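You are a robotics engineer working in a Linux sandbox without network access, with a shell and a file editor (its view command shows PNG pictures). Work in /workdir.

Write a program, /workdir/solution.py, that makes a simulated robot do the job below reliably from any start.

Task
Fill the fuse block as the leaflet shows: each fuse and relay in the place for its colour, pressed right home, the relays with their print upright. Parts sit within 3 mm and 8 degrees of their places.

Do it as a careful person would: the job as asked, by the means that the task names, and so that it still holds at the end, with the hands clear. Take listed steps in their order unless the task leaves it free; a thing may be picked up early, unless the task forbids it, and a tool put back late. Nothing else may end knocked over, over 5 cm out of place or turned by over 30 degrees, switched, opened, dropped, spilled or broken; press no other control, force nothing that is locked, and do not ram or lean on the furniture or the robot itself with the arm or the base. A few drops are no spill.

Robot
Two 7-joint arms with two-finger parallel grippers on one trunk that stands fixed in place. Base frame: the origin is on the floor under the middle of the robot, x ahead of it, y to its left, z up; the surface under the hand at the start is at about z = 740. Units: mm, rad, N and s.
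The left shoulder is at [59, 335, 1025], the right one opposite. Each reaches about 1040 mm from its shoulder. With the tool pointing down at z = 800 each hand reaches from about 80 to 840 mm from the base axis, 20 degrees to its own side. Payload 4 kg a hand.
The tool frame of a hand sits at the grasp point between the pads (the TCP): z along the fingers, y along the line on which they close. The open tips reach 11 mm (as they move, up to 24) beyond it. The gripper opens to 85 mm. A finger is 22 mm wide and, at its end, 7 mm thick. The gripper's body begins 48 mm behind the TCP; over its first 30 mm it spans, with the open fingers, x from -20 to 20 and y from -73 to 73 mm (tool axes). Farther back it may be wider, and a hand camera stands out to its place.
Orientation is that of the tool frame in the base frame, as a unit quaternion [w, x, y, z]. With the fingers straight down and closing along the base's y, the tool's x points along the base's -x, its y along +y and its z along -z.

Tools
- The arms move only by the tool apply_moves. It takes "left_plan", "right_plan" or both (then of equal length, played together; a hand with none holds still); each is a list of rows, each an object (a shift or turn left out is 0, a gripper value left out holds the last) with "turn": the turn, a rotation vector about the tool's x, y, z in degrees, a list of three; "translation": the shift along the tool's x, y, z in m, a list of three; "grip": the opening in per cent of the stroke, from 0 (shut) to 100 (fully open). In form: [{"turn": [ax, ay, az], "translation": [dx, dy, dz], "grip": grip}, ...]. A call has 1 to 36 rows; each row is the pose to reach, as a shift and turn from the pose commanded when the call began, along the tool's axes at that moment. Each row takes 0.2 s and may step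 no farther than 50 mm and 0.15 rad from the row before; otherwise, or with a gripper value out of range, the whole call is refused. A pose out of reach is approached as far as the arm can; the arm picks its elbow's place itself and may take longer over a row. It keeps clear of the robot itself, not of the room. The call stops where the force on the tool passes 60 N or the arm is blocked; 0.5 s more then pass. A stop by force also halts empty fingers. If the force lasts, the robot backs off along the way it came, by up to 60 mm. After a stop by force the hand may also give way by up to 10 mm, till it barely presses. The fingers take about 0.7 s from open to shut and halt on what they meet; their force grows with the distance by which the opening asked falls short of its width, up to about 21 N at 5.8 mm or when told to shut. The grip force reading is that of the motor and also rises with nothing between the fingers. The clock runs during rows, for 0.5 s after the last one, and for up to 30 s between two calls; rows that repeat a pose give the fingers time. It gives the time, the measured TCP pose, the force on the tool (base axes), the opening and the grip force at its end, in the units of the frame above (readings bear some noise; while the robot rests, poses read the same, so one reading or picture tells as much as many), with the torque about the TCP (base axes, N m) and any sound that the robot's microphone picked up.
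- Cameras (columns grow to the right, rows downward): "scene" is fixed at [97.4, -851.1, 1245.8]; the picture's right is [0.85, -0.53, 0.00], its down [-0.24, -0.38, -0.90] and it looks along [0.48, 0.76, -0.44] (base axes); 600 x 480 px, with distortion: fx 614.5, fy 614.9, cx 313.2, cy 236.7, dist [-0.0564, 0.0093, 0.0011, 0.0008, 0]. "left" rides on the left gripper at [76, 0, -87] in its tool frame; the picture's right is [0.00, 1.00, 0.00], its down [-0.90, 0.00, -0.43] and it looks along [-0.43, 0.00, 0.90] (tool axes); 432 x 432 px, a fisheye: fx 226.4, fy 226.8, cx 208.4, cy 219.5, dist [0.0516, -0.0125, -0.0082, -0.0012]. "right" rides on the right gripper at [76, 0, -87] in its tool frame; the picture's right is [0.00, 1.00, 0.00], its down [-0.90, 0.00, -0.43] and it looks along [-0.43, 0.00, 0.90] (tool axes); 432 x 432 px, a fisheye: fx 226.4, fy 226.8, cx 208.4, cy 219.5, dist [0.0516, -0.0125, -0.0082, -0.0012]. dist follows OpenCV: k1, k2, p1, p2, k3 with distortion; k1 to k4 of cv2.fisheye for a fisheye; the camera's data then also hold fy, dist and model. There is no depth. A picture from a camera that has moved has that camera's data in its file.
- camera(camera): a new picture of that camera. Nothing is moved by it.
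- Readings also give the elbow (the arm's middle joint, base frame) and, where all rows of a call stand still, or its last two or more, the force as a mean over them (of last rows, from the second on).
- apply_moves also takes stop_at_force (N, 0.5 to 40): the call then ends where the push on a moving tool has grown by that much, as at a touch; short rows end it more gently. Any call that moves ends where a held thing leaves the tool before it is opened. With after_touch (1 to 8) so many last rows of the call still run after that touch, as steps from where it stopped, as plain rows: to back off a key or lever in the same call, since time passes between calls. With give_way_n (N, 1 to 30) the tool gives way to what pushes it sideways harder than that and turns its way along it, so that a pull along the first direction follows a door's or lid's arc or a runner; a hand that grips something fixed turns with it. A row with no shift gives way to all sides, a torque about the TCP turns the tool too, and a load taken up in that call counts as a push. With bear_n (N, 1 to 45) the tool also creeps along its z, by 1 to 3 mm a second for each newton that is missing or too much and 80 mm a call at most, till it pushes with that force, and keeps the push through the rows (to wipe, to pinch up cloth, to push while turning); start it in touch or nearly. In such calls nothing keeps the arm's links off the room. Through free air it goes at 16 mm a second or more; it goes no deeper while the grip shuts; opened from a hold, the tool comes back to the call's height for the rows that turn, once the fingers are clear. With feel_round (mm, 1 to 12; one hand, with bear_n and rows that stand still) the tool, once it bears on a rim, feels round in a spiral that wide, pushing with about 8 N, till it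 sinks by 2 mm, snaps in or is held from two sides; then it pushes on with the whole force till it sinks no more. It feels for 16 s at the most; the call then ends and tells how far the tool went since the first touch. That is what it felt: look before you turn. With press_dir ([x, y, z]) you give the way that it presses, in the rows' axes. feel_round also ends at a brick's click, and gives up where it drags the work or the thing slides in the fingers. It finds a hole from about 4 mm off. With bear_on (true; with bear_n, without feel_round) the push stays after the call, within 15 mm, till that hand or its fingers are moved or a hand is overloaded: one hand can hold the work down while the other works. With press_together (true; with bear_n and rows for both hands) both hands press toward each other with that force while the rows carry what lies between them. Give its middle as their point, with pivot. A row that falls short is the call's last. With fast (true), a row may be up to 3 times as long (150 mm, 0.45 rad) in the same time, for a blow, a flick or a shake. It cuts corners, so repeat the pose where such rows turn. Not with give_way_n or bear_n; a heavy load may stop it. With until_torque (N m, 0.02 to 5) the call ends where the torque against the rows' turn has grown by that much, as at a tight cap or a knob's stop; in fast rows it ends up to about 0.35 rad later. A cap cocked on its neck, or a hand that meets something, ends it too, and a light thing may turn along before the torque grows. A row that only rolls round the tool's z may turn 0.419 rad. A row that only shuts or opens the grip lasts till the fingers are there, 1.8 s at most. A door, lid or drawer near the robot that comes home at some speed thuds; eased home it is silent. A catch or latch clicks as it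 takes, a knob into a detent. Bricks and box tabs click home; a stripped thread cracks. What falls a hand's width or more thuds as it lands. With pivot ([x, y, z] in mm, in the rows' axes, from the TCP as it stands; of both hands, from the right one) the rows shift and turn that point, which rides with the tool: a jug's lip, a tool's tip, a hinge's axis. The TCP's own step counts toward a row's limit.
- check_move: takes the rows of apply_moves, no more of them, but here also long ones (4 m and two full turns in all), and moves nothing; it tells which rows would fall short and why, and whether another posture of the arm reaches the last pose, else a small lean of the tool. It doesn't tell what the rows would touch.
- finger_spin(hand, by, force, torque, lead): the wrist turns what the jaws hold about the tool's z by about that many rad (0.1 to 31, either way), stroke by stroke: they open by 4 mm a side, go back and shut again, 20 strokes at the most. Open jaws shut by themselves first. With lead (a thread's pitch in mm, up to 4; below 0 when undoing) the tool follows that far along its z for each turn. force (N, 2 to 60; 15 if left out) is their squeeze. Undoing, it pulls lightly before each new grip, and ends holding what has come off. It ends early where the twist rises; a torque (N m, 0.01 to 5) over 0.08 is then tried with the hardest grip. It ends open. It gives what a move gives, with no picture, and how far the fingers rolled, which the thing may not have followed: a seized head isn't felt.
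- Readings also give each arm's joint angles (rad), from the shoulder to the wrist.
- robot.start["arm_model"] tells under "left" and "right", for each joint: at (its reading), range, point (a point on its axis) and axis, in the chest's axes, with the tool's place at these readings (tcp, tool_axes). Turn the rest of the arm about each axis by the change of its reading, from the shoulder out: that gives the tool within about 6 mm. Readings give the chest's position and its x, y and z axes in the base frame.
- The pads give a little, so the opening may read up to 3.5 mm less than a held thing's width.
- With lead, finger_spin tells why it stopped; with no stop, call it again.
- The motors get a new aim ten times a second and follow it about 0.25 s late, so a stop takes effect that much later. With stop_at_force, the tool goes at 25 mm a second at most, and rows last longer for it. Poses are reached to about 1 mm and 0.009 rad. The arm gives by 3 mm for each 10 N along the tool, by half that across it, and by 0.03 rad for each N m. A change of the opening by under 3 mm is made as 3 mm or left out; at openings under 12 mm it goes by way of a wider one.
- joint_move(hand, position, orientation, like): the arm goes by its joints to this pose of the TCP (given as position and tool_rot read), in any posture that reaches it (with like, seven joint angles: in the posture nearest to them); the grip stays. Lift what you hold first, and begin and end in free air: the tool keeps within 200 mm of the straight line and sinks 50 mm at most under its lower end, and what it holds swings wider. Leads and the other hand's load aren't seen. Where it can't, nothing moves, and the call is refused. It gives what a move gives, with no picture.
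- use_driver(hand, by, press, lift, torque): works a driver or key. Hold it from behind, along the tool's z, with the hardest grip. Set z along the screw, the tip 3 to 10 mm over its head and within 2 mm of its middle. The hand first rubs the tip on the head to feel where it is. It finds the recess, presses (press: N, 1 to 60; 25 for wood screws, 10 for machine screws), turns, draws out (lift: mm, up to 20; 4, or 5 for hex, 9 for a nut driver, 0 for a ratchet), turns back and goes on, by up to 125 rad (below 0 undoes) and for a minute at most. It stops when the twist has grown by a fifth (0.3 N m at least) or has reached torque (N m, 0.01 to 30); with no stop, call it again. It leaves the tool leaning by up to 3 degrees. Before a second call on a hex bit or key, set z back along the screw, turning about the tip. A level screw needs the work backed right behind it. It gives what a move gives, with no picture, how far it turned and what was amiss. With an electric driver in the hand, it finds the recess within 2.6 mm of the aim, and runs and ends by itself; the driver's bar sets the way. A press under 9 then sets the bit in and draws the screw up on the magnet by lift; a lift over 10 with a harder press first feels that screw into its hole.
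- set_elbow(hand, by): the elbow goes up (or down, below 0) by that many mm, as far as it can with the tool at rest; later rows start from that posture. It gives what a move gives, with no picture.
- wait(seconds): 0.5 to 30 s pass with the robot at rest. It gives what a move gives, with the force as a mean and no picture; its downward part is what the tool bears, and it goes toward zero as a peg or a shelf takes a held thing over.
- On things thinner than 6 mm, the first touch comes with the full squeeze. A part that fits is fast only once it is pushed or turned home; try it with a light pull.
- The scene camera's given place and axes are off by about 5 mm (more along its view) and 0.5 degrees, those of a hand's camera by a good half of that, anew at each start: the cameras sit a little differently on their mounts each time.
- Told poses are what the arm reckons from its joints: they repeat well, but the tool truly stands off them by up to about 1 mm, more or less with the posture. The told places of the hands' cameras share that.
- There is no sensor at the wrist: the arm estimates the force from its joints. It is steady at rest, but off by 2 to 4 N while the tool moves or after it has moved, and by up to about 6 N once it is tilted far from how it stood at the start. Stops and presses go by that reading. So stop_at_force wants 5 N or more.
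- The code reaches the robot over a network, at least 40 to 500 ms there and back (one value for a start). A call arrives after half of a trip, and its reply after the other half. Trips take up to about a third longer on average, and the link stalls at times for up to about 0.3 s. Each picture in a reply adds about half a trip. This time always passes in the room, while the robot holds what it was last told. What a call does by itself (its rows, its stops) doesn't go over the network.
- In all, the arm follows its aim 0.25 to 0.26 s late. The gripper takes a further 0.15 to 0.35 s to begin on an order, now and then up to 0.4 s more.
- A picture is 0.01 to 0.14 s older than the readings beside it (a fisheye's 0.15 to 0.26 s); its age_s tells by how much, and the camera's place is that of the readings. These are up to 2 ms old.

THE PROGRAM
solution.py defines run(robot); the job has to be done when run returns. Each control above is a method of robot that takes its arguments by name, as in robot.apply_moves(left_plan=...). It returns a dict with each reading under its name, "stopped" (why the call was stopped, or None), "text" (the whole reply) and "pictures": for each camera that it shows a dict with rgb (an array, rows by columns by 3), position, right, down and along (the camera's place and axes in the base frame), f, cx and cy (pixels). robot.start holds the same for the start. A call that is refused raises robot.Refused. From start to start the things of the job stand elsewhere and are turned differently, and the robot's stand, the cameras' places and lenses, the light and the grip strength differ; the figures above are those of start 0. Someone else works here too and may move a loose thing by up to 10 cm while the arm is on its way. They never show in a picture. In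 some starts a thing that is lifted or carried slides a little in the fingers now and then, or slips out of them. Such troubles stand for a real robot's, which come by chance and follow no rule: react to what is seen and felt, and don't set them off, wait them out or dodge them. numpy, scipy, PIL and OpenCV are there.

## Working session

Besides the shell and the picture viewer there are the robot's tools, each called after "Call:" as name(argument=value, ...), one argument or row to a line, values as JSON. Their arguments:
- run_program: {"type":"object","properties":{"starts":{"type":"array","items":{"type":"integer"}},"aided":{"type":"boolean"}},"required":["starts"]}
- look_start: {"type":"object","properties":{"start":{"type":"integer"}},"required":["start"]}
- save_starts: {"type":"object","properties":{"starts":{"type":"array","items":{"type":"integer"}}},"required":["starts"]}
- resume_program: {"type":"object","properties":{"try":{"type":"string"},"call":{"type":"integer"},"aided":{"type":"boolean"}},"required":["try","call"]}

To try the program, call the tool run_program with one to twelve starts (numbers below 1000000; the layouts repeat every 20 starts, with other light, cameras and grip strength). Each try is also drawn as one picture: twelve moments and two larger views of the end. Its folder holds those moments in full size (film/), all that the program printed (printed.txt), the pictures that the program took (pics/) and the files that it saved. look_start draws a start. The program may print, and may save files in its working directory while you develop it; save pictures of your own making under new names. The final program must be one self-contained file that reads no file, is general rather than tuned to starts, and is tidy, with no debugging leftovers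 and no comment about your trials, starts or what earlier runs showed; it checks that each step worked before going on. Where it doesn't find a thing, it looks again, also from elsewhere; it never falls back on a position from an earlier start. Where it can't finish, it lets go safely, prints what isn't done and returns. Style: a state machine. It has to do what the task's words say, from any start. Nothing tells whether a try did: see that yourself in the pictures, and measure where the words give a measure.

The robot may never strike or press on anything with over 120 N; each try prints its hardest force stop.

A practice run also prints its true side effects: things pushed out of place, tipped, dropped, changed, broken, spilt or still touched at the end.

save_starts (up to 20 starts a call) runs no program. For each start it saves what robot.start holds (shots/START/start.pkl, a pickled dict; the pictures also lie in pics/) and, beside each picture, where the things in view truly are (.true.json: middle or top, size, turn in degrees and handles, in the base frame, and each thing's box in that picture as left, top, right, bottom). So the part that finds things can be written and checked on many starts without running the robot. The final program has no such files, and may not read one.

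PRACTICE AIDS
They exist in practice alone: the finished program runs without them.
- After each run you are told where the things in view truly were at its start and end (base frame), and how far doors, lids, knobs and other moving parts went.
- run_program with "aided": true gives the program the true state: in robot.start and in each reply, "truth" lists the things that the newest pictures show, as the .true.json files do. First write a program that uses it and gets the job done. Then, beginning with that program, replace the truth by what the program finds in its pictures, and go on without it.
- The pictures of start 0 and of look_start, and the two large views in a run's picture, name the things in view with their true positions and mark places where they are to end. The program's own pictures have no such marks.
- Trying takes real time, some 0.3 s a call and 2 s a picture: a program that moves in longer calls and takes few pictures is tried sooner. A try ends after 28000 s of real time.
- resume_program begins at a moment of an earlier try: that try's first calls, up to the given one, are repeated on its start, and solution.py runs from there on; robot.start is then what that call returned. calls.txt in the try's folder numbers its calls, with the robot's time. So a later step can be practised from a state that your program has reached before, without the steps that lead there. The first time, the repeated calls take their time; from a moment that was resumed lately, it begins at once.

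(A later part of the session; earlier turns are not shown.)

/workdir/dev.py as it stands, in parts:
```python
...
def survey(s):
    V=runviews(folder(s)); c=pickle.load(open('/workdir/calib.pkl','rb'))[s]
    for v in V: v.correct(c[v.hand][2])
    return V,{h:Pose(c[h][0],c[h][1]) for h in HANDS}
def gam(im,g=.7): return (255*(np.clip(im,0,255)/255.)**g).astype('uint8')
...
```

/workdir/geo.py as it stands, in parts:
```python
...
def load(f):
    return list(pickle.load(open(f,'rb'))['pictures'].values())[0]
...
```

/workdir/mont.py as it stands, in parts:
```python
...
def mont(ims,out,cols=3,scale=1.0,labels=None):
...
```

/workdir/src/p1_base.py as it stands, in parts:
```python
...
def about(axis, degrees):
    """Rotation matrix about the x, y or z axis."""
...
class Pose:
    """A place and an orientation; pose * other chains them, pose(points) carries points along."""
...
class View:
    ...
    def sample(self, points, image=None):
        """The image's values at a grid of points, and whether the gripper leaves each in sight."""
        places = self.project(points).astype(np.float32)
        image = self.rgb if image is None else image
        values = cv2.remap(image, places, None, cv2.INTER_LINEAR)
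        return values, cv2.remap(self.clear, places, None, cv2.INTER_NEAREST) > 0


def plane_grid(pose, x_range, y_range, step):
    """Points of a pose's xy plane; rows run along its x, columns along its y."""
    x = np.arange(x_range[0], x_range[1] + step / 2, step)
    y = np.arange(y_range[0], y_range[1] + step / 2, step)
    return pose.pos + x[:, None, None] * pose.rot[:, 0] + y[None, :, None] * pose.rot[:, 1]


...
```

```bash
cd /workdir && cat dev.py t7.py x1.py rec.py truth.py mont.py
```

```text
import pickle,glob,sys,time,os
import numpy as np, cv2
np.set_printoptions(precision=2,suppress=True,linewidth=200)
exec(''.join(open(f).read() for f in sorted(glob.glob('/workdir/src/p*.py'))))
from mont import mont
from geo import save
from truth import things
def start(s):
    d=pickle.load(open(f'/workdir/shots/{s}/start.pkl','rb'))
    arms={h:Arm(None,h,d) for h in HANDS}
    return d,arms,{h:View(d['pictures'][h],arms[h]) for h in HANDS}
from PIL import Image
def runlog(folder):
    log=pickle.load(open(f'{folder}/log.pkl','rb'))
    files=sorted(f for f in glob.glob(f'{folder}/pics/*.png') if not os.path.basename(f).startswith('000_'))
    files.sort(key=lambda f:int(os.path.basename(f).split('_')[0]))
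    k=0
    for c in log[0][2]['pictures']:
        log[0][2]['pictures'][c]['rgb']=np.array(Image.open(f'{folder}/pics/000_{c}.png').convert('RGB'))
    for name,kw,r in log[1:]:
        if name=='camera':
            r['pictures'][kw['camera']]['rgb']=np.array(Image.open(files[k]).convert('RGB')); k+=1
    return log
def runviews(folder):
    log=runlog(folder); R=dict(log[0][2]); arms={h:Arm(None,h,R) for h in HANDS}; V=[]
    for n,(name,kw,r) in enumerate(log):
        if name=='camera' and kw['camera']!='scene':
            v=View(r['pictures'][kw['camera']],arms[kw['camera']]); v.truth=r.get('truth'); v.call=n; V.append(v)
        else: R.update(r)
    return V
def folder(s): return f'/workdir/runs/{"010" if s<10 else "011"}_start{s}'
def survey(s):
    V=runviews(folder(s)); c=pickle.load(open('/workdir/calib.pkl','rb'))[s]
    for v in V: v.correct(c[v.hand][2])
    return V,{h:Pose(c[h][0],c[h][1]) for h in HANDS}
def gam(im,g=.7): return (255*(np.clip(im,0,255)/255.)**g).astype('uint8')
COL=dict(table=(210,180,140),wood=(139,69,19),yellow=(220,190,0),green=(0,150,0),orange=(255,120,0),red=(255,0,0),blue=(0,0,255),grey=(0,0,0),white=(0,200,200))
def scatter(D,xr,yr,tick,size=520):
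    im=np.full((size,size,3),255,'uint8')
    fx=lambda x:int((x-xr[0])/(xr[1]-xr[0])*size); fy=lambda y:int(size-(y-yr[0])/(yr[1]-yr[0])*size)
    for t in np.arange(-40,40)*tick:
        cv2.line(im,(fx(t),0),(fx(t),size),(220,)*3); cv2.line(im,(0,fy(t)),(size,fy(t)),(220,)*3)
        cv2.putText(im,f'{t:.1f}',(fx(t),size-3),0,.35,(0,0,0)); cv2.putText(im,f'{t:.1f}',(0,fy(t)),0,.35,(0,0,0))
    for k,(x,y) in D.items():
        for a,b in zip(x,y): cv2.circle(im,(fx(a),fy(b)),1,COL.get(k,(255,0,255)),-1)
    return im
from dev import *
def sights_of(s):
    V,B=survey(s); S=[]
    tint={h:table_tint([v for v in V if v.hand==h],B[h]) for h in HANDS}
    return [Sight(v,tint[v.hand]) for v in V],B
def area_of(B):
    b=B['left']; A=plane_grid(Pose([*b.pos[:2],740]),(-236,220),(-480,600),2.0); L=b.local(A)
    return A,~((L[...,0]>95)&(np.abs(L[...,1])<190))&~((np.abs(L[...,0]+4)<64)&(np.abs(L[...,1])<142))
def trueparts(t):
    c=np.array(t['centre'],float); out=[]
    for flip in ([0] if t['tilt']<80 or t['tilt']==87 else [0,180]):
        pins=-(about('z',t['yaw']+flip)@about('y',-t['tilt']))[:,2]
        out.append((c-pins*(6.2 if 'fuse' in t['name'] else 5.9),pins))
    return out
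def draw(im,view,model,pose,col,k=1,off=(0,0)):
    eye=pose.local(view.camera.pos)[None]; vis=~model.hidden(model.points,eye)[0]
    for p in view.project(pose(model.points[vis])): cv2.circle(im,tuple(np.round(((p-off+.5)*k-.5)).astype(int)),1,col,-1)
def crop(sight,part,r=32,k=4,extra=()):
    v=sight.view; c=np.round(v.project(part.pose.pos)).astype(int)
    im=cv2.resize(gam(cv2.getRectSubPix(v.rgb,(2*r+1,2*r+1),tuple(map(float,c)))),None,fx=k,fy=k,interpolation=cv2.INTER_CUBIC)
    for p in (part,*extra): draw(im,v,p.model,p.pose,(255,0,255),k,c-r)
    return im
if __name__=='__main__':
  for s in map(int,sys.argv[1:]):
    t0=time.time(); S,B=sights_of(s); S=S[6:20]+S[22:]; A,W=area_of(B); t1=time.time()
    st=find_stands(S,A); t2=time.time()
    sp=colour_spots(S,A,W,[*FUSE_HUES,*RELAY_COLOURS]); t3=time.time()
    T=[t for t in things(s) if t['name'].split()[1] in('fuse','relay')]
    ims=[];lab=[];hit=set();false=[];res=[]
    for c,p,l in sp:
        ns=nearest_sights(S,p)
        if not ns: continue
        part=fit_part(c,ns,p,740); ev=part.model.evidence(c,ns,part.pose.pos[None],part.pose.rot[None])[:,0]
        d,i,pos,pins=min(((np.linalg.norm(q-part.pose.pos),i,q,pins) for i,t in enumerate(T) if t['name'].startswith(c) for q,pins in trueparts(t)),key=lambda x:x[0])
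        ang=np.degrees(np.arccos(np.clip(pins@part.pins,-1,1))); res.append((part,d<15))
        txt=f'{c} l{l:.2f} s{part.score:.2f} e{ev[0]/ev[1]:.2f} p{ev[2]:.2f} n{len(ns)}'
        if d>15: false.append(txt)
        else:
            hit.add(i)
            if d>3 or ang>7 or part.score<1.2: print('   ',txt,part.pose.pos-pos,round(ang),T[i]['centre'],T[i]['tilt']); ims.append(crop(ns[0],part)); lab.append(txt)
    print('==',s,'times',round(t1-t0,1),round(t2-t1,1),round(t3-t2,1),round(time.time()-t3,1),'stands',[int(m.body[0,1]) for m,p in st],'missed',[(t['name'],t['centre']) for i,t in enumerate(T) if i not in hit],'worst true',round(min(p.score for p,ok in res if ok),2),'best false',max(false,key=lambda t:float(t.split()[2][1:]),default=''),flush=True)
    pickle.dump(([(p.colour,p.pose.pos,p.pose.rot,p.score,ok) for p,ok in res],[(STANDS.index(m),p.pos,p.rot) for m,p in st]),open(f'v/parts{s}.pkl','wb'))
    if ims: mont(ims,f'v/bad{s}.png',6,1,lab)


def run(robot):
    global VERBOSE
    R = dict(robot.start)
    arms = {h: Arm(robot, h, R) for h in HANDS}
    r, l = arms['right'], arms['left']
    block = find_block([View(R['pictures'][h], arms[h]) for h in HANDS], 740); print('block', block.pos, heading(block.rot[:, 0]))
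    def at(x, y, z, h): return block * Pose([x, y, z], downward(h))
    def look(a, pose):
        a.go(a.chain.within_reach(pose), 890, block.pos[0] + 60); return a.look()
    views = [look(r, at(0, -90, 140, 90))]
    block = find_block(views, 740); print('block', block.pos, heading(block.rot[:, 0]))
    block = fit_block(views, block, range(14), reach=6); print('block', block.pos)
    r.move(at(0, -83, 40, 90), opening=0)
    print(r.touch(at(0, -83, 10, 90), step=3), r.pose.pos[2] - tip_reach(0))
    r.move(at(0, -83, 60, 90)); r.grip(85)
    look(r, at(0, -130, 80, 90)); look(r, at(-10, -20, 80, 90))
    for y in (50, -76, -200):
        look(r, block * Pose([90, y, 150], about('y', -35) @ downward(90)))
    look(r, at(-60, 20, 130, 0)); look(r, at(-60, -60, 70, 0))
    for i, y in enumerate((-40, -170, -300, -430)):
        for x in (-200, -70, 60)[::(-1) ** i]:
            look(r, at(x, y, 100, 0))
    r.move(at(-130, -380, 150, 0))
    look(l, at(0, 130, 130, -90)); look(l, at(-10, 40, 70, -90))
    look(l, at(-60, 0, 130, 0)); look(l, at(-60, 70, 70, 0))
    for i, y in enumerate((90, 220, 350, 480)):
        for x in (-200, -70, 60)[::(-1) ** i]:
            look(l, at(x, y, 100, 0))
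    l.move(at(-130, 400, 150, 0))


# ---- development recorder
import pickle, time, traceback, copy
np.set_printoptions(precision=1, suppress=True, linewidth=200)
def _strip(r):
    r = dict(r)
    if 'pictures' in r:
        r['pictures'] = {c: {k: v for k, v in p.items() if k != 'rgb'} for c, p in r['pictures'].items()}
    return r
class Rec:
    def __init__(s, robot):
        s.r = robot; s.Refused = robot.Refused; s.start = robot.start; s.log = [('start', {}, _strip(robot.start))]; s.t = 0; s.n = 0
    def __getattr__(s, name):
        def call(**kw):
            t = time.time(); s.n += 1
            try:
                r = getattr(s.r, name)(**kw)
            except s.Refused as e:
                s.log.append((name, kw, {'refused': str(e)})); raise
            s.t += time.time() - t
            s.log.append((name, kw, _strip(r)))
            if VERBOSE and name != 'camera' and name != 'check_move':
                h = kw.get('hand') or ('left' if 'left_plan' in kw else 'right')
                print(f'   [{s.n}]', name[:5], h[0], len(kw.get(h + '_plan', [])), 't', r['time'], 'p', r[h + '_position'], 'F', r[h + '_contact_force'], 'op', r[h + '_opening'],
                      'q', [round(x, 2) for x in r[h + '_joint angles']], (r['stopped'] or '')[:110], r.get('heard', ''), r.get(f'the {h} tool went since the first touch', ''))
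            return r
        return call
VERBOSE = False
_run = run
def run(robot):
    global REC
    REC = rec = Rec(robot); t = time.time(); c = time.process_time()
    try:
        _run(rec)
    except Exception:
        traceback.print_exc(); print(traceback.format_exc())
    finally:
        pickle.dump(rec.log, open('log.pkl', 'wb'))
        print('calls', rec.n, 'real', round(time.time() - t), 'in calls', round(rec.t), 'cpu', round(time.process_time() - c), 'began', time.strftime('%H:%M:%S', time.gmtime(t)))
import json
def things(s):
    out={}
    for c in ('scene','right','left'):
        for t in json.load(open(f'/workdir/shots/{s}/pics/000_{c}.true.json'))['things']:
            out[(t['name'],tuple(t['centre']))]=t
    return list(out.values())
if __name__=='__main__':
    import pickle
    for s in range(20):
        d=pickle.load(open(f'/workdir/shots/{s}/start.pkl','rb'))
        print('start',s,'L',d['left_position'],'R',d['right_position'],'chest',d['chest position'])
        print('   '+'; '.join(f"{t['name'].replace(' fuse','F').replace(' relay','R')} {int(t['centre'][0])},{int(t['centre'][1])},{int(t['centre'][2])} y{int(t['yaw'])} t{t['tilt']}" for t in sorted(things(s),key=lambda t:t['name'].split()[::-1])))
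import sys,pickle,numpy as np,cv2
from geo import *
def mont(ims,out,cols=3,scale=1.0,labels=None):
    ims=[cv2.resize(i,None,fx=scale,fy=scale,interpolation=cv2.INTER_CUBIC if scale>1 else cv2.INTER_AREA) if scale!=1 else i.copy() for i in ims]
    ims=[np.dstack([i]*3) if i.ndim==2 else i for i in ims]
    h=max(i.shape[0] for i in ims); w=max(i.shape[1] for i in ims)
    rows=-(-len(ims)//cols); M=np.zeros((rows*h,cols*w,3),np.uint8)
    for k,i in enumerate(ims):
        i=np.ascontiguousarray(i)
        if labels: cv2.putText(i,str(labels[k]),(3,12),0,.42,(255,0,255),1)
        M[k//cols*h:k//cols*h+i.shape[0],k%cols*w:k%cols*w+i.shape[1]]=i
    save(out,M)
if __name__=='__main__':
    d=sys.argv[1]; sc=float(sys.argv[2]); cols=int(sys.argv[3]); names=sys.argv[4:]
    mont([load(f'{d}/{n}.pkl')['rgb'] for n in names],'v/t.png',cols,sc,names)
```

```bash
cd /workdir && python3 truth.py | cut -c1-1200; ls v
```

```text
start 0 L [503.7, 203.3, 1051.4] R [522.6, -147.0, 993.8] chest [0.2, 0.0, 1024.7]
   blueF 704,238,744 y-7 t87; blueF 494,196,744 y58 t87; greenF 440,252,765 y90 t0; greenF 550,46,747 y12 t87; orangeF 540,180,765 y90 t0; orangeF 468,44,749 y117 t104; redF 636,140,744 y-15 t87; redF 685,166,744 y-41 t87; yellowF 440,180,765 y90 t0; yellowF 410,21,744 y-35 t87; fuse leaflet 724,-142,873 y-91 t0; greyR 485,-404,754 y78 t90; greyR 532,-303,754 y77 t90; whiteR 368,-383,754 y104 t90; whiteR 618,-419,754 y-148 t90; fuse stand 540,180,750 y-90 t0
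start 1 L [442.1, 373.6, 1091.8] R [375.8, -16.9, 1005.1] chest [0.1, -0.2, 1024.8]
   blueF 637,371,744 y68 t87; blueF 354,372,744 y-79 t87; greenF 522,500,744 y142 t87; greenF 382,194,744 y176 t87; orangeF 540,280,765 y90 t0; orangeF 375,300,744 y0 t87; redF 501,180,744 y111 t87; redF 489,380,744 y13 t87; yellowF 454,406,744 y150 t87; yellowF 380,248,744 y61 t87; greyR 462,-316,754 y20 t90; greyR 522,-217,754 y-39 t90; whiteR 352,-193,754 y-63 t90; whiteR 614,-304,754 y-38 t90; fuse stand 440,280,750 y-90 t0; relay stand 416,-251,750 y-61 t0
start 2 L [489.8, 390.9, 1082.3] R [376.4, 0.5, 1085.0] chest [-0.2, -0.0, 1024.6]
   blueF 550,313,765 y90 t0; blueF 340,435,744 y163 t87; greenF 575,461,744 y-12 t87; greenF 550,205,765 y90 t0; orangeF 550,241,765 y90 t0; orangeF 384,210,744 y-86 t87; redF 550,169,765 y90 t0; redF 634,329,744 y163 t87; yellowF 331,346,744 y114 t87; yellowF 351,162,744 y15 t87; greyR 397,-317,768 y-18 t0; greyR 483,-191,754 y-136 t90; whiteR 421,-185,754 y139 t90; whiteR 608,-316,754 y-86 t90; fuse stand 440,280,750 y-90 t0; fuse stand 550,241,750 y-90 t0
start 3 L [450.6, 435.6, 1078.8] R [375.8, -13.0, 1072.9] chest [-0.2, 0.0, 1024.8]
   blueF 566,364,744 y56 t87; blueF 370,318,744 y-45 t87; greenF 432,384,744 y-12 t87; greenF 566,210,765 y95 t0; orangeF 499,259,744 y79 t87; orangeF 344,89,744 y-93 t87; redF 617,203,744 y-59 t87; redF 508,410,744 y-136 t87; yellowF 359,226,744 y86 t87; yellowF 412,32,744 y131 t87; greyR 368,-419,754 y34 t90; greyR 510,-254,754 y66 t90; whiteR 364,-263,754 y-126 t90; whiteR 580,-468,754 y146 t90; fuse stand 440,230,750 y-90 t0; fuse stand 563,246,750 y-85 t0
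start 4 L [531.8, 319.1, 1026.5] R [435.0, -149.3, 1095.2] chest [-0.0, 0.0, 1024.9]
   blueF 611,326,744 y5 t87; blueF 448,183,744 y82 t87; greenF 403,252,744 y124 t87; greenF 543,140,744 y-102 t87; orangeF 590,180,765 y90 t0; orangeF 404,74,744 y-101 t87; redF 551,50,747 y140 t87; redF 543,183,744 y-171 t87; yellowF 404,145,744 y-58 t87; yellowF 440,-58,744 y-16 t87; greyR 444,-429,754 y-88 t90; greyR 729,-413,754 y-167 t90; whiteR 445,-302,754 y146 t90; whiteR 550,-497,754 y173 t90; fuse stand 490,180,750 y-90 t0; fuse stand 590,180,750 y-90 t0
start 5 L [448.4, 307.8, 1068.2] R [454.9, -68.2, 1060.1] chest [-0.1, 0.0, 1024.8]
   blueF 436,353,744 y-154 t87; blueF 376,138,744 y72 t87; greenF 293,347,744 y-115 t87; greenF 590,231,744 y-159 t87; orangeF 602,296,744 y174 t87; orangeF 434,230,744 y-178 t87; redF 535,166,744 y146 t87; redF 646,348,744 y106 t87; yellowF 308,203,744 y96 t87; yellowF 408,170,744 y-15 t87; greyR 450,-421,754 y135 t90; greyR 505,-218,754 y87 t90; whiteR 315,-267,768 y87 t0; whiteR 577,-302,754 y-73 t90; fuse stand 490,280,750 y-90 t0; fuse stand 390,280,750 y-90 t0
start 6 L [488.3, 453.3, 1061.5] R [376.2, -5.2, 1006.2] chest [-0.3, -0.0, 1024.9]
   blueF 659,310,744 y-136 t87; blueF 436,296,744 y-86 t87; greenF 347,356,744 y-93 t87; greenF 548,226,744 y-135 t87; orangeF 490,280,765 y90 t0; orangeF 340,91,744 y166 t87; redF 477,153,748 y90 t96; redF 592,300,744 y-84 t87; yellowF 390,280,765 y90 t0; yellowF 311,227,744 y104 t87; fuse leaflet 680,-20,873 y-89 t0; greyR 300,-204,768 y57 t0; greyR 575,-274,754 y21 t90; whiteR 440,-183,754 y13 t90; whiteR 584,-329,754 y-111 t90; relay stand 317,-177,750 y-123 t0
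start 7 L [517.4, 546.4, 1015.5] R [375.0, -22.0, 1055.1] chest [0.0, -0.1, 1024.9]
   blueF 695,353,744 y176 t87; blueF 490,366,765 y90 t0; greenF 489,435,746 y95 t94; greenF 641,245,744 y169 t87; orangeF 537,373,744 y128 t87; orangeF 471,113,744 y-44 t87; redF 535,309,744 y178 t87; redF 590,366,765 y90 t0; yellowF 410,319,744 y-114 t87; yellowF 422,259,744 y-82 t87; greyR 436,-297,754 y34 t90; greyR 576,-168,754 y-17 t90; whiteR 437,-127,754 y38 t90; whiteR 569,-262,754 y62 t90; fuse stand 490,330,750 y-90 t0; fuse stand 590,330,750 y-90 t0
start 8 L [503.0, 367.8, 1047.2] R [373.4, -42.3, 1095.4] chest [-0.0, 0.0, 1024.8]
   blueF 596,323,744 y165 t87; blueF 471,346,744 y126 t87; greenF 400,330,744 y-72 t87; greenF 590,144,765 y90 t0; orangeF 681,242,744 y-116 t87; orangeF 447,150,744 y-95 t87; redF 545,165,744 y-9 t87; redF 533,321,744 y160 t87; yellowF 400,244,744 y1 t87; yellowF 462,-3,744 y31 t87; greyR 422,-411,754 y100 t90; greyR 654,-374,754 y-57 t90; whiteR 520,-295,754 y-11 t90; whiteR 660,-467,768 y121 t0; fuse stand 490,180,750 y-90 t0; fuse stand 590,180,750 y-90 t0
start 9 L [503.7, 458.1, 1052.9] R [456.7, -52.4, 989.2] chest [-0.1, -0.0, 1024.6]
   blueF 633,520,744 y-177 t87; blueF 444,376,744 y-74 t87; greenF 458,305,744 y-117 t87; greenF 629,284,765 y96 t0; orangeF 625,320,765 y96 t0; orangeF 541,301,765 y92 t0; redF 701,327,744 y-74 t87; redF 631,449,744 y90 t87; yellowF 447,262,744 y81 t87; yellowF 448,104,744 y49 t87; greyR 579,-347,754 y65 t90; greyR 653,-145,757 y15 t90; whiteR 436,-99,754 y-150 t90; whiteR 670,-264,768 y-33 t0; fuse stand 540,337,750 y-88 t0; relay stand 500,-133,750 y-71 t0
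start 10 L [477.2, 259.8, 1089.9] R [529.8, -119.3, 1020.6] chest [0.0, 0.1, 1024.8]
   blueF 747,243,744 y-178 t87; blueF 432,293,765 y101 t0; greenF 518,324,744 y83 t87; greenF 692,176,744 y153 t87; orangeF 534,165,744 y75 t87; orangeF 438,104,744 y91 t87; redF 662,120,744 y43 t87; redF 590,266,765 y90 t0; yellowF 439,257,765 y101 t0; yellowF 437,13,744 y-40 t87; fuse leaflet 784,-70,873 y-90 t0; greyR 428,-445,754 y-39 t90; greyR 580,-319,754 y-167 t90; whiteR 449,-245,768 y81 t0; whiteR 644,-397,754 y-169 t90; relay stand 444,-277,750 y-99 t0
start 11 L [480.0, 403.4, 1069.4] R [374.6, -28.0, 1026.5] chest [0.0, 0.1, 1024.8]
   blueF 709,241,744 y148 t87; blueF 431,419,744 y65 t87; greenF 551,468,744 y56 t87; greenF 540,244,765 y90 t0; orangeF 540,280,765 y90 t0; orangeF 380,168,744 y-43 t87; redF 498,254,744 y-72 t87; redF 618,427,744 y100 t87; yellowF 365,314,744 y51 t87; yellowF 361,101,744 y-28 t87; greyR 341,-301,754 y83 t90; greyR 590,-212,754 y-105 t90; whiteR 475,-191,754 y88 t90; whiteR 575,-378,754 y-152 t90; fuse stand 440,280,750 y-90 t0; fuse stand 540,280,750 y-90 t0
start 12 L [527.0, 317.7, 1019.0] R [437.8, -140.7, 1059.8] chest [0.1, -0.2, 1024.8]
   blueF 723,305,744 y123 t87; blueF 540,230,744 y-29 t87; greenF 438,222,744 y-28 t87; greenF 708,105,744 y4 t87; orangeF 728,208,744 y-70 t87; orangeF 489,102,765 y-98 t0; redF 656,22,744 y101 t87; redF 651,167,744 y110 t87; yellowF 399,139,744 y56 t87; yellowF 445,-18,744 y-140 t87; greyR 399,-440,754 y-77 t90; greyR 638,-343,768 y89 t0; whiteR 480,-243,754 y-54 t90; whiteR 554,-537,754 y-78 t90; fuse stand 490,180,750 y-90 t0; fuse stand 590,180,750 y-90 t0
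start 13 L [365.2, 532.5, 1031.2] R [373.3, 45.2, 999.6] chest [-0.1, 0.1, 1024.9]
   blueF 739,424,744 y-58 t87; blueF 392,398,744 y-113 t87; greenF 443,460,744 y-40 t87; greenF 649,366,744 y114 t87; orangeF 590,380,765 y90 t0; orangeF 431,379,744 y-149 t87; redF 548,293,744 y-82 t87; redF 526,506,744 y9 t87; yellowF 419,330,744 y-45 t87; yellowF 457,239,744 y-161 t87; greyR 420,-272,754 y-171 t90; greyR 534,-91,754 y19 t90; whiteR 443,-152,754 y-96 t90; whiteR 545,-194,754 y90 t90; fuse stand 490,380,750 y-90 t0; relay stand 485,-196,750 y-90 t0
start 14 L [447.2, 509.2, 1076.6] R [376.5, 4.1, 1013.0] chest [-0.1, 0.2, 1024.9]
   blueF 540,454,744 y-104 t87; blueF 286,423,744 y-114 t87; greenF 390,452,765 y90 t0; greenF 490,261,747 y87 t90; orangeF 490,380,765 y90 t0; orangeF 335,193,744 y-138 t87; redF 307,118,744 y-68 t87; redF 537,355,744 y-101 t87; yellowF 322,359,744 y73 t87; yellowF 300,307,744 y56 t87; greyR 343,-232,754 y-124 t90; greyR 533,-105,758 y66 t105; whiteR 306,-159,754 y10 t90; whiteR 459,-306,754 y-50 t90; relay stand 399,-177,750 y-94 t0; relay stand 504,-176,750 y-105 t0
start 15 L [460.3, 425.3, 1095.0] R [375.0, -27.9, 1001.0] chest [-0.1, -0.0, 1025.0]
   blueF 632,341,744 y17 t87; blueF 312,387,744 y-102 t87; greenF 434,390,744 y-115 t87; greenF 551,255,744 y-81 t87; orangeF 446,302,744 y2 t87; orangeF 385,209,744 y-74 t87; redF 453,214,744 y177 t87; redF 623,282,744 y-92 t87; yellowF 282,309,744 y-103 t87; yellowF 320,144,744 y10 t87; fuse leaflet 667,2,873 y-94 t0; greyR 442,-361,754 y-95 t90; greyR 585,-272,754 y-31 t90; whiteR 410,-183,754 y21 t90; whiteR 488,-378,754 y-128 t90; relay stand 344,-231,750 y-117 t0
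start 16 L [427.1, 336.6, 1095.9] R [455.8, -61.8, 998.1] chest [0.1, 0.1, 1024.7]
   blueF 595,372,744 y179 t87; blueF 426,321,744 y-5 t87; greenF 481,391,744 y13 t87; greenF 609,193,765 y88 t0; orangeF 610,229,765 y88 t0; orangeF 484,154,765 y67 t0; redF 455,81,744 y141 t87; redF 546,278,744 y12 t87; yellowF 372,260,744 y172 t87; yellowF 400,111,744 y-8 t87; fuse leaflet 772,-83,873 y-93 t0; greyR 501,-479,754 y44 t90; greyR 648,-340,754 y-160 t90; whiteR 435,-338,754 y-133 t90; whiteR 571,-385,768 y82 t0; fuse stand 483,224,750 y-89 t0
start 17 L [426.9, 336.5, 1071.2] R [448.7, -101.4, 1059.9] chest [0.1, -0.1, 1024.9]
   blueF 547,338,744 y-15 t87; blueF 488,308,744 y9 t87; greenF 471,405,744 y-29 t87; greenF 597,223,765 y85 t0; orangeF 600,259,765 y85 t0; orangeF 429,95,744 y108 t87; redF 545,103,747 y45 t80; redF 604,294,765 y85 t0; yellowF 339,236,744 y-156 t87; yellowF 357,112,744 y177 t87; fuse leaflet 724,-68,873 y-88 t0; greyR 412,-474,754 y121 t90; greyR 551,-317,754 y-139 t90; whiteR 476,-367,754 y-32 t90; whiteR 589,-392,754 y81 t90; fuse stand 440,230,750 y-90 t0
start 18 L [534.3, 327.9, 1013.0] R [437.4, -143.5, 1060.2] chest [-0.1, -0.2, 1024.7]
   blueF 491,218,744 y-78 t87; blueF 358,295,744 y-161 t87; greenF 349,240,744 y158 t87; greenF 539,181,765 y-83 t0; orangeF 499,177,744 y-79 t87; orangeF 353,99,744 y83 t87; redF 381,-74,744 y-177 t87; redF 626,235,744 y101 t87; yellowF 384,177,744 y41 t87; yellowF 370,-2,744 y-72 t87; greyR 383,-470,754 y-88 t90; greyR 557,-322,754 y103 t90; whiteR 344,-318,754 y144 t90; whiteR 456,-498,754 y106 t90; fuse stand 540,180,750 y-90 t0; fuse stand 440,180,750 y-90 t0
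start 19 L [421.3, 464.3, 1078.1] R [373.5, 45.3, 1053.9] chest [0.1, 0.4, 1024.9]
   blueF 540,452,765 y90 t0; blueF 374,370,744 y58 t87; greenF 421,498,744 y66 t87; greenF 619,250,744 y-105 t87; orangeF 691,346,744 y127 t87; orangeF 423,232,744 y154 t87; redF 522,267,744 y-22 t87; redF 540,416,765 y90 t0; yellowF 490,342,744 y69 t87; yellowF 328,179,744 y11 t87; greyR 356,-196,754 y-99 t90; greyR 559,-158,768 y55 t0; whiteR 366,-96,754 y91 t90; whiteR 523,-211,768 y55 t0; fuse stand 440,380,750 y-90 t0; fuse stand 540,380,750 y-90 t0
a.txt
b.txt
bad0.png
bad14.png
bad16.png
bad17.png
bad18.png
bad2.png
bad4.png
bad6.png
bad8.png
bad9.png
e1_0.png
e1_1.png
e1_2.png
m_left0.png
m_left10.png
m_right0.png
m_right10.png
m_scene0.png
m_scene12.png
m_scene18.png
m_scene6.png
parts0.pkl
parts14.pkl
parts16.pkl
parts17.pkl
parts18.pkl
parts2.pkl
parts4.pkl
parts6.pkl
parts8.pkl
parts9.pkl
s0_left.png
s0_right.png
s0_scene.png
t.png
```

View /workdir/start0/pics/000_scene.png

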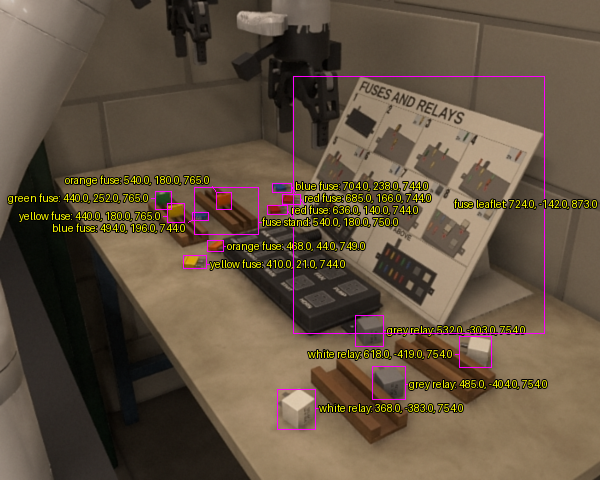

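```bash
cd /workdir && python3 -c "
from dev import *
ims=[np.array(Image.open(f'v/bad{s}.png').convert('RGB')) for s in (0,2,4,6,9,14,17)]
print([i.shape for i in ims])
ims=[i[:, :1040] for i in ims]
mont(ims,'v/t.png',2,0.8)
"
```

```text
[(260, 1560, 3), (260, 1560, 3), (260, 1560, 3), (260, 1560, 3), (260, 1560, 3), (260, 1560, 3), (260, 1560, 3)]
```

View /workdir/v/t.png

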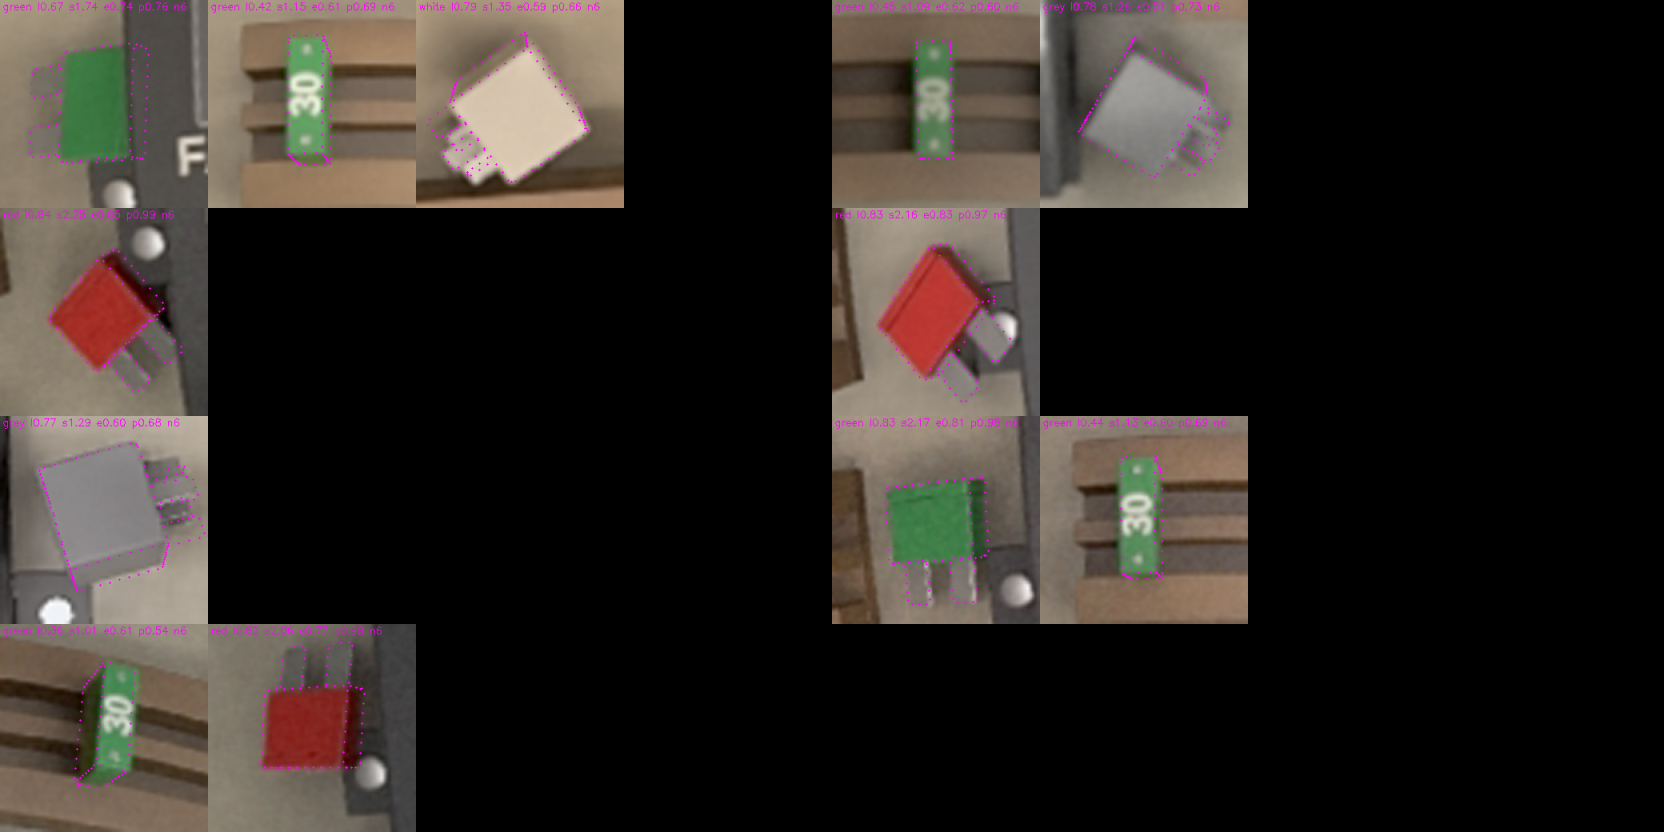

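```bash
cd /workdir && cat > t8.py <<'E'
from dev import *
V,B=survey(3)
mont([gam(v.rgb) for v in V[:8]],'v/t.png',4,1.0)
E
python3 t8.py; python3 - <<'E'
import json,glob
for s in range(20):
    for c in ('scene','right','left'):
        d=json.load(open(f'/workdir/shots/{s}/pics/000_{c}.true.json'))
        if s==0 and c=='scene': print({k:v for k,v in d.items() if k!='things'}); print([t for t in d['things'] if 'leaf' in t['name'] or 'block' in t['name']])
E
ls runs/011_start12; head -c 1500 runs/011_start12/printed.txt
```

```text
{'time_s': 0.0}
[{'name': 'fuse leaflet', 'centre': [724.0, -142.0, 873.0], 'size': [420.0, 193.0, 265.0], 'yaw': -91.0, 'tilt': 0, 'foot_top_z': [740.0, 1005.0], 'box': [293, 76, 544, 333]}]
calls.txt
film
film.png
log.pkl
pics
printed.txt
solution.py
block [ 577.6 -118.4  774. ] 0.0
block [ 581.5 -114.7  774. ] 0.0
block [ 580.3 -114.7  774. ]
True 774.4460712505274
calls 82 real 163 in calls 152 cpu 7 began 06:38:51
```

View /workdir/v/t.png

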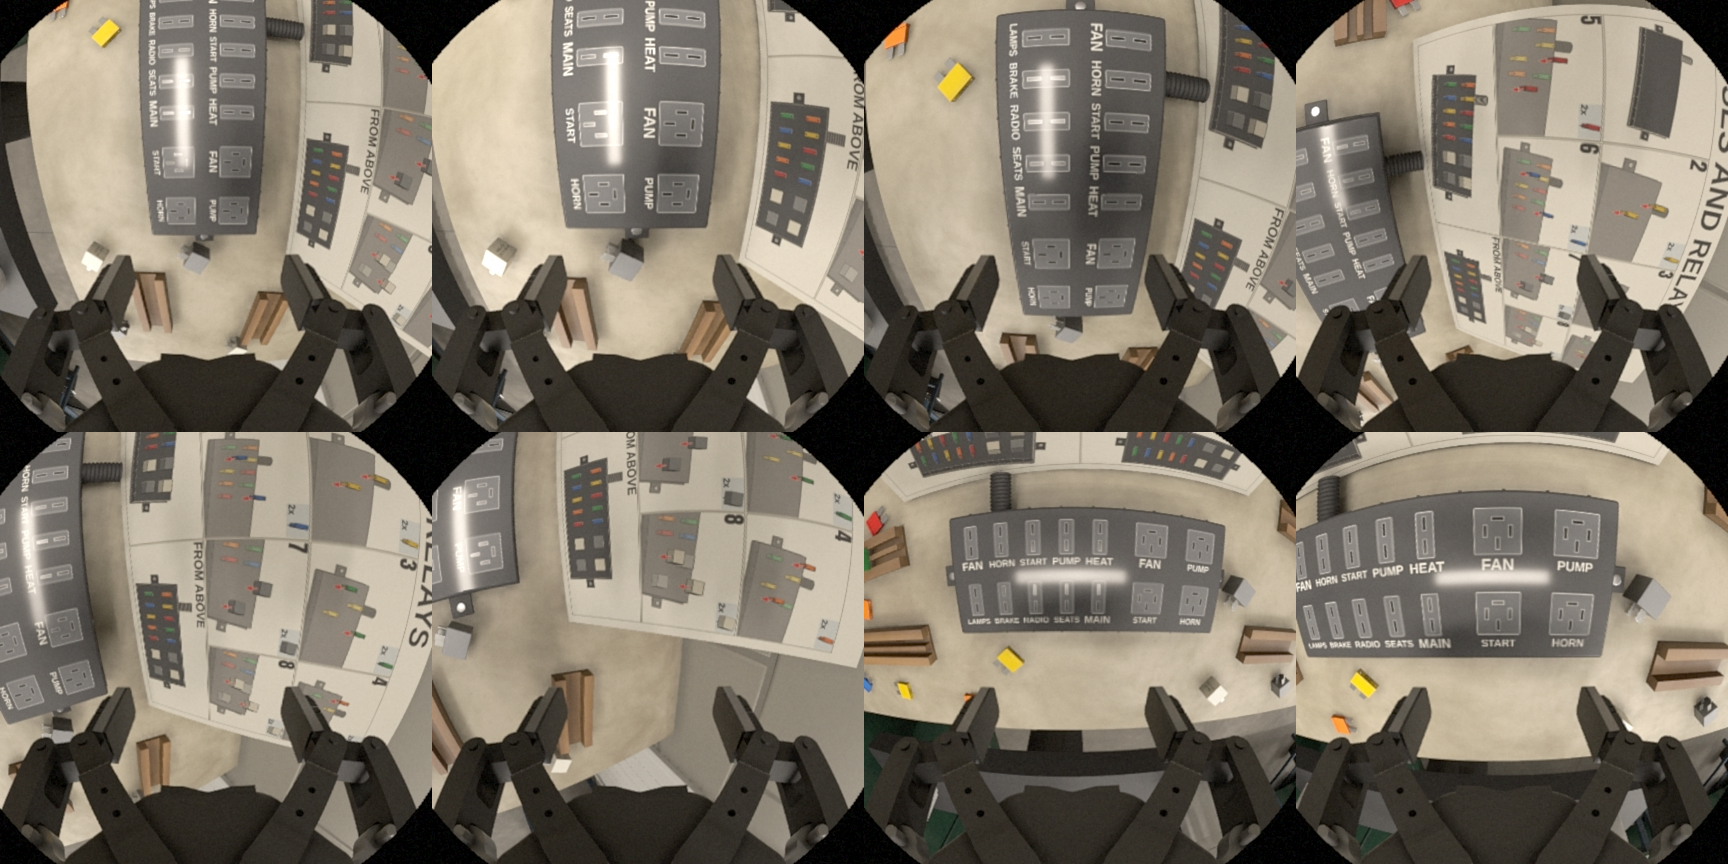

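```bash
cd /workdir && cat > t8.py <<'E'
from dev import *
ims=[]
for s in (12,15,16,17):
    V,B=survey(s)
    t=[t for v in V for t in (v.truth or {}).get('things',[]) if 'leaf' in t['name']] if isinstance(V[4].truth,dict) else [t for v in V for t in (v.truth or []) if 'leaf' in t['name']]
    t=t[0]; print(t,B['right'].pos)
    rot=about('z',t['yaw']+90); sheet=Pose(np.array([*t['centre'][:2],740])-98*rot[:,0],rot@about('y',-60))
    G=plane_grid(sheet,(-10,320),(-225,225),0.6)
    acc=np.zeros((*G.shape[:2],3));w=np.zeros(G.shape[:2])+1e-9
    for v in V[3:6]:
        im,seen=v.sample(G); k=seen/np.linalg.norm(G-v.camera.pos,axis=-1)**8*1e16; acc+=im*k[...,None]; w+=k
    ims.append((acc/w[...,None])[::-1,::-1].astype('uint8'))
mont(ims,'v/t.png',2,1.0)
E
python3 t8.py
```

```text
{'name': 'fuse leaflet', 'centre': [791.0, -140.0, 873.0], 'size': [420.0, 193.0, 265.0], 'yaw': -89.0, 'tilt': 0, 'foot_top_z': [740.0, 1005.0]} [ 578.64 -120.29  774.  ]
{'name': 'fuse leaflet', 'centre': [667.0, 2.0, 873.0], 'size': [420.0, 193.0, 265.0], 'yaw': -94.0, 'tilt': 0, 'foot_top_z': [740.0, 1005.0]} [479.38  29.24 774.  ]
{'name': 'fuse leaflet', 'centre': [772.0, -83.0, 873.0], 'size': [420.0, 193.0, 265.0], 'yaw': -93.0, 'tilt': 0, 'foot_top_z': [740.0, 1005.0]} [580.48 -69.75 774.  ]
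{'name': 'fuse leaflet', 'centre': [724.0, -68.0, 873.0], 'size': [420.0, 193.0, 265.0], 'yaw': -88.0, 'tilt': 0, 'foot_top_z': [740.0, 1005.0]} [530.13 -69.26 774.  ]
```

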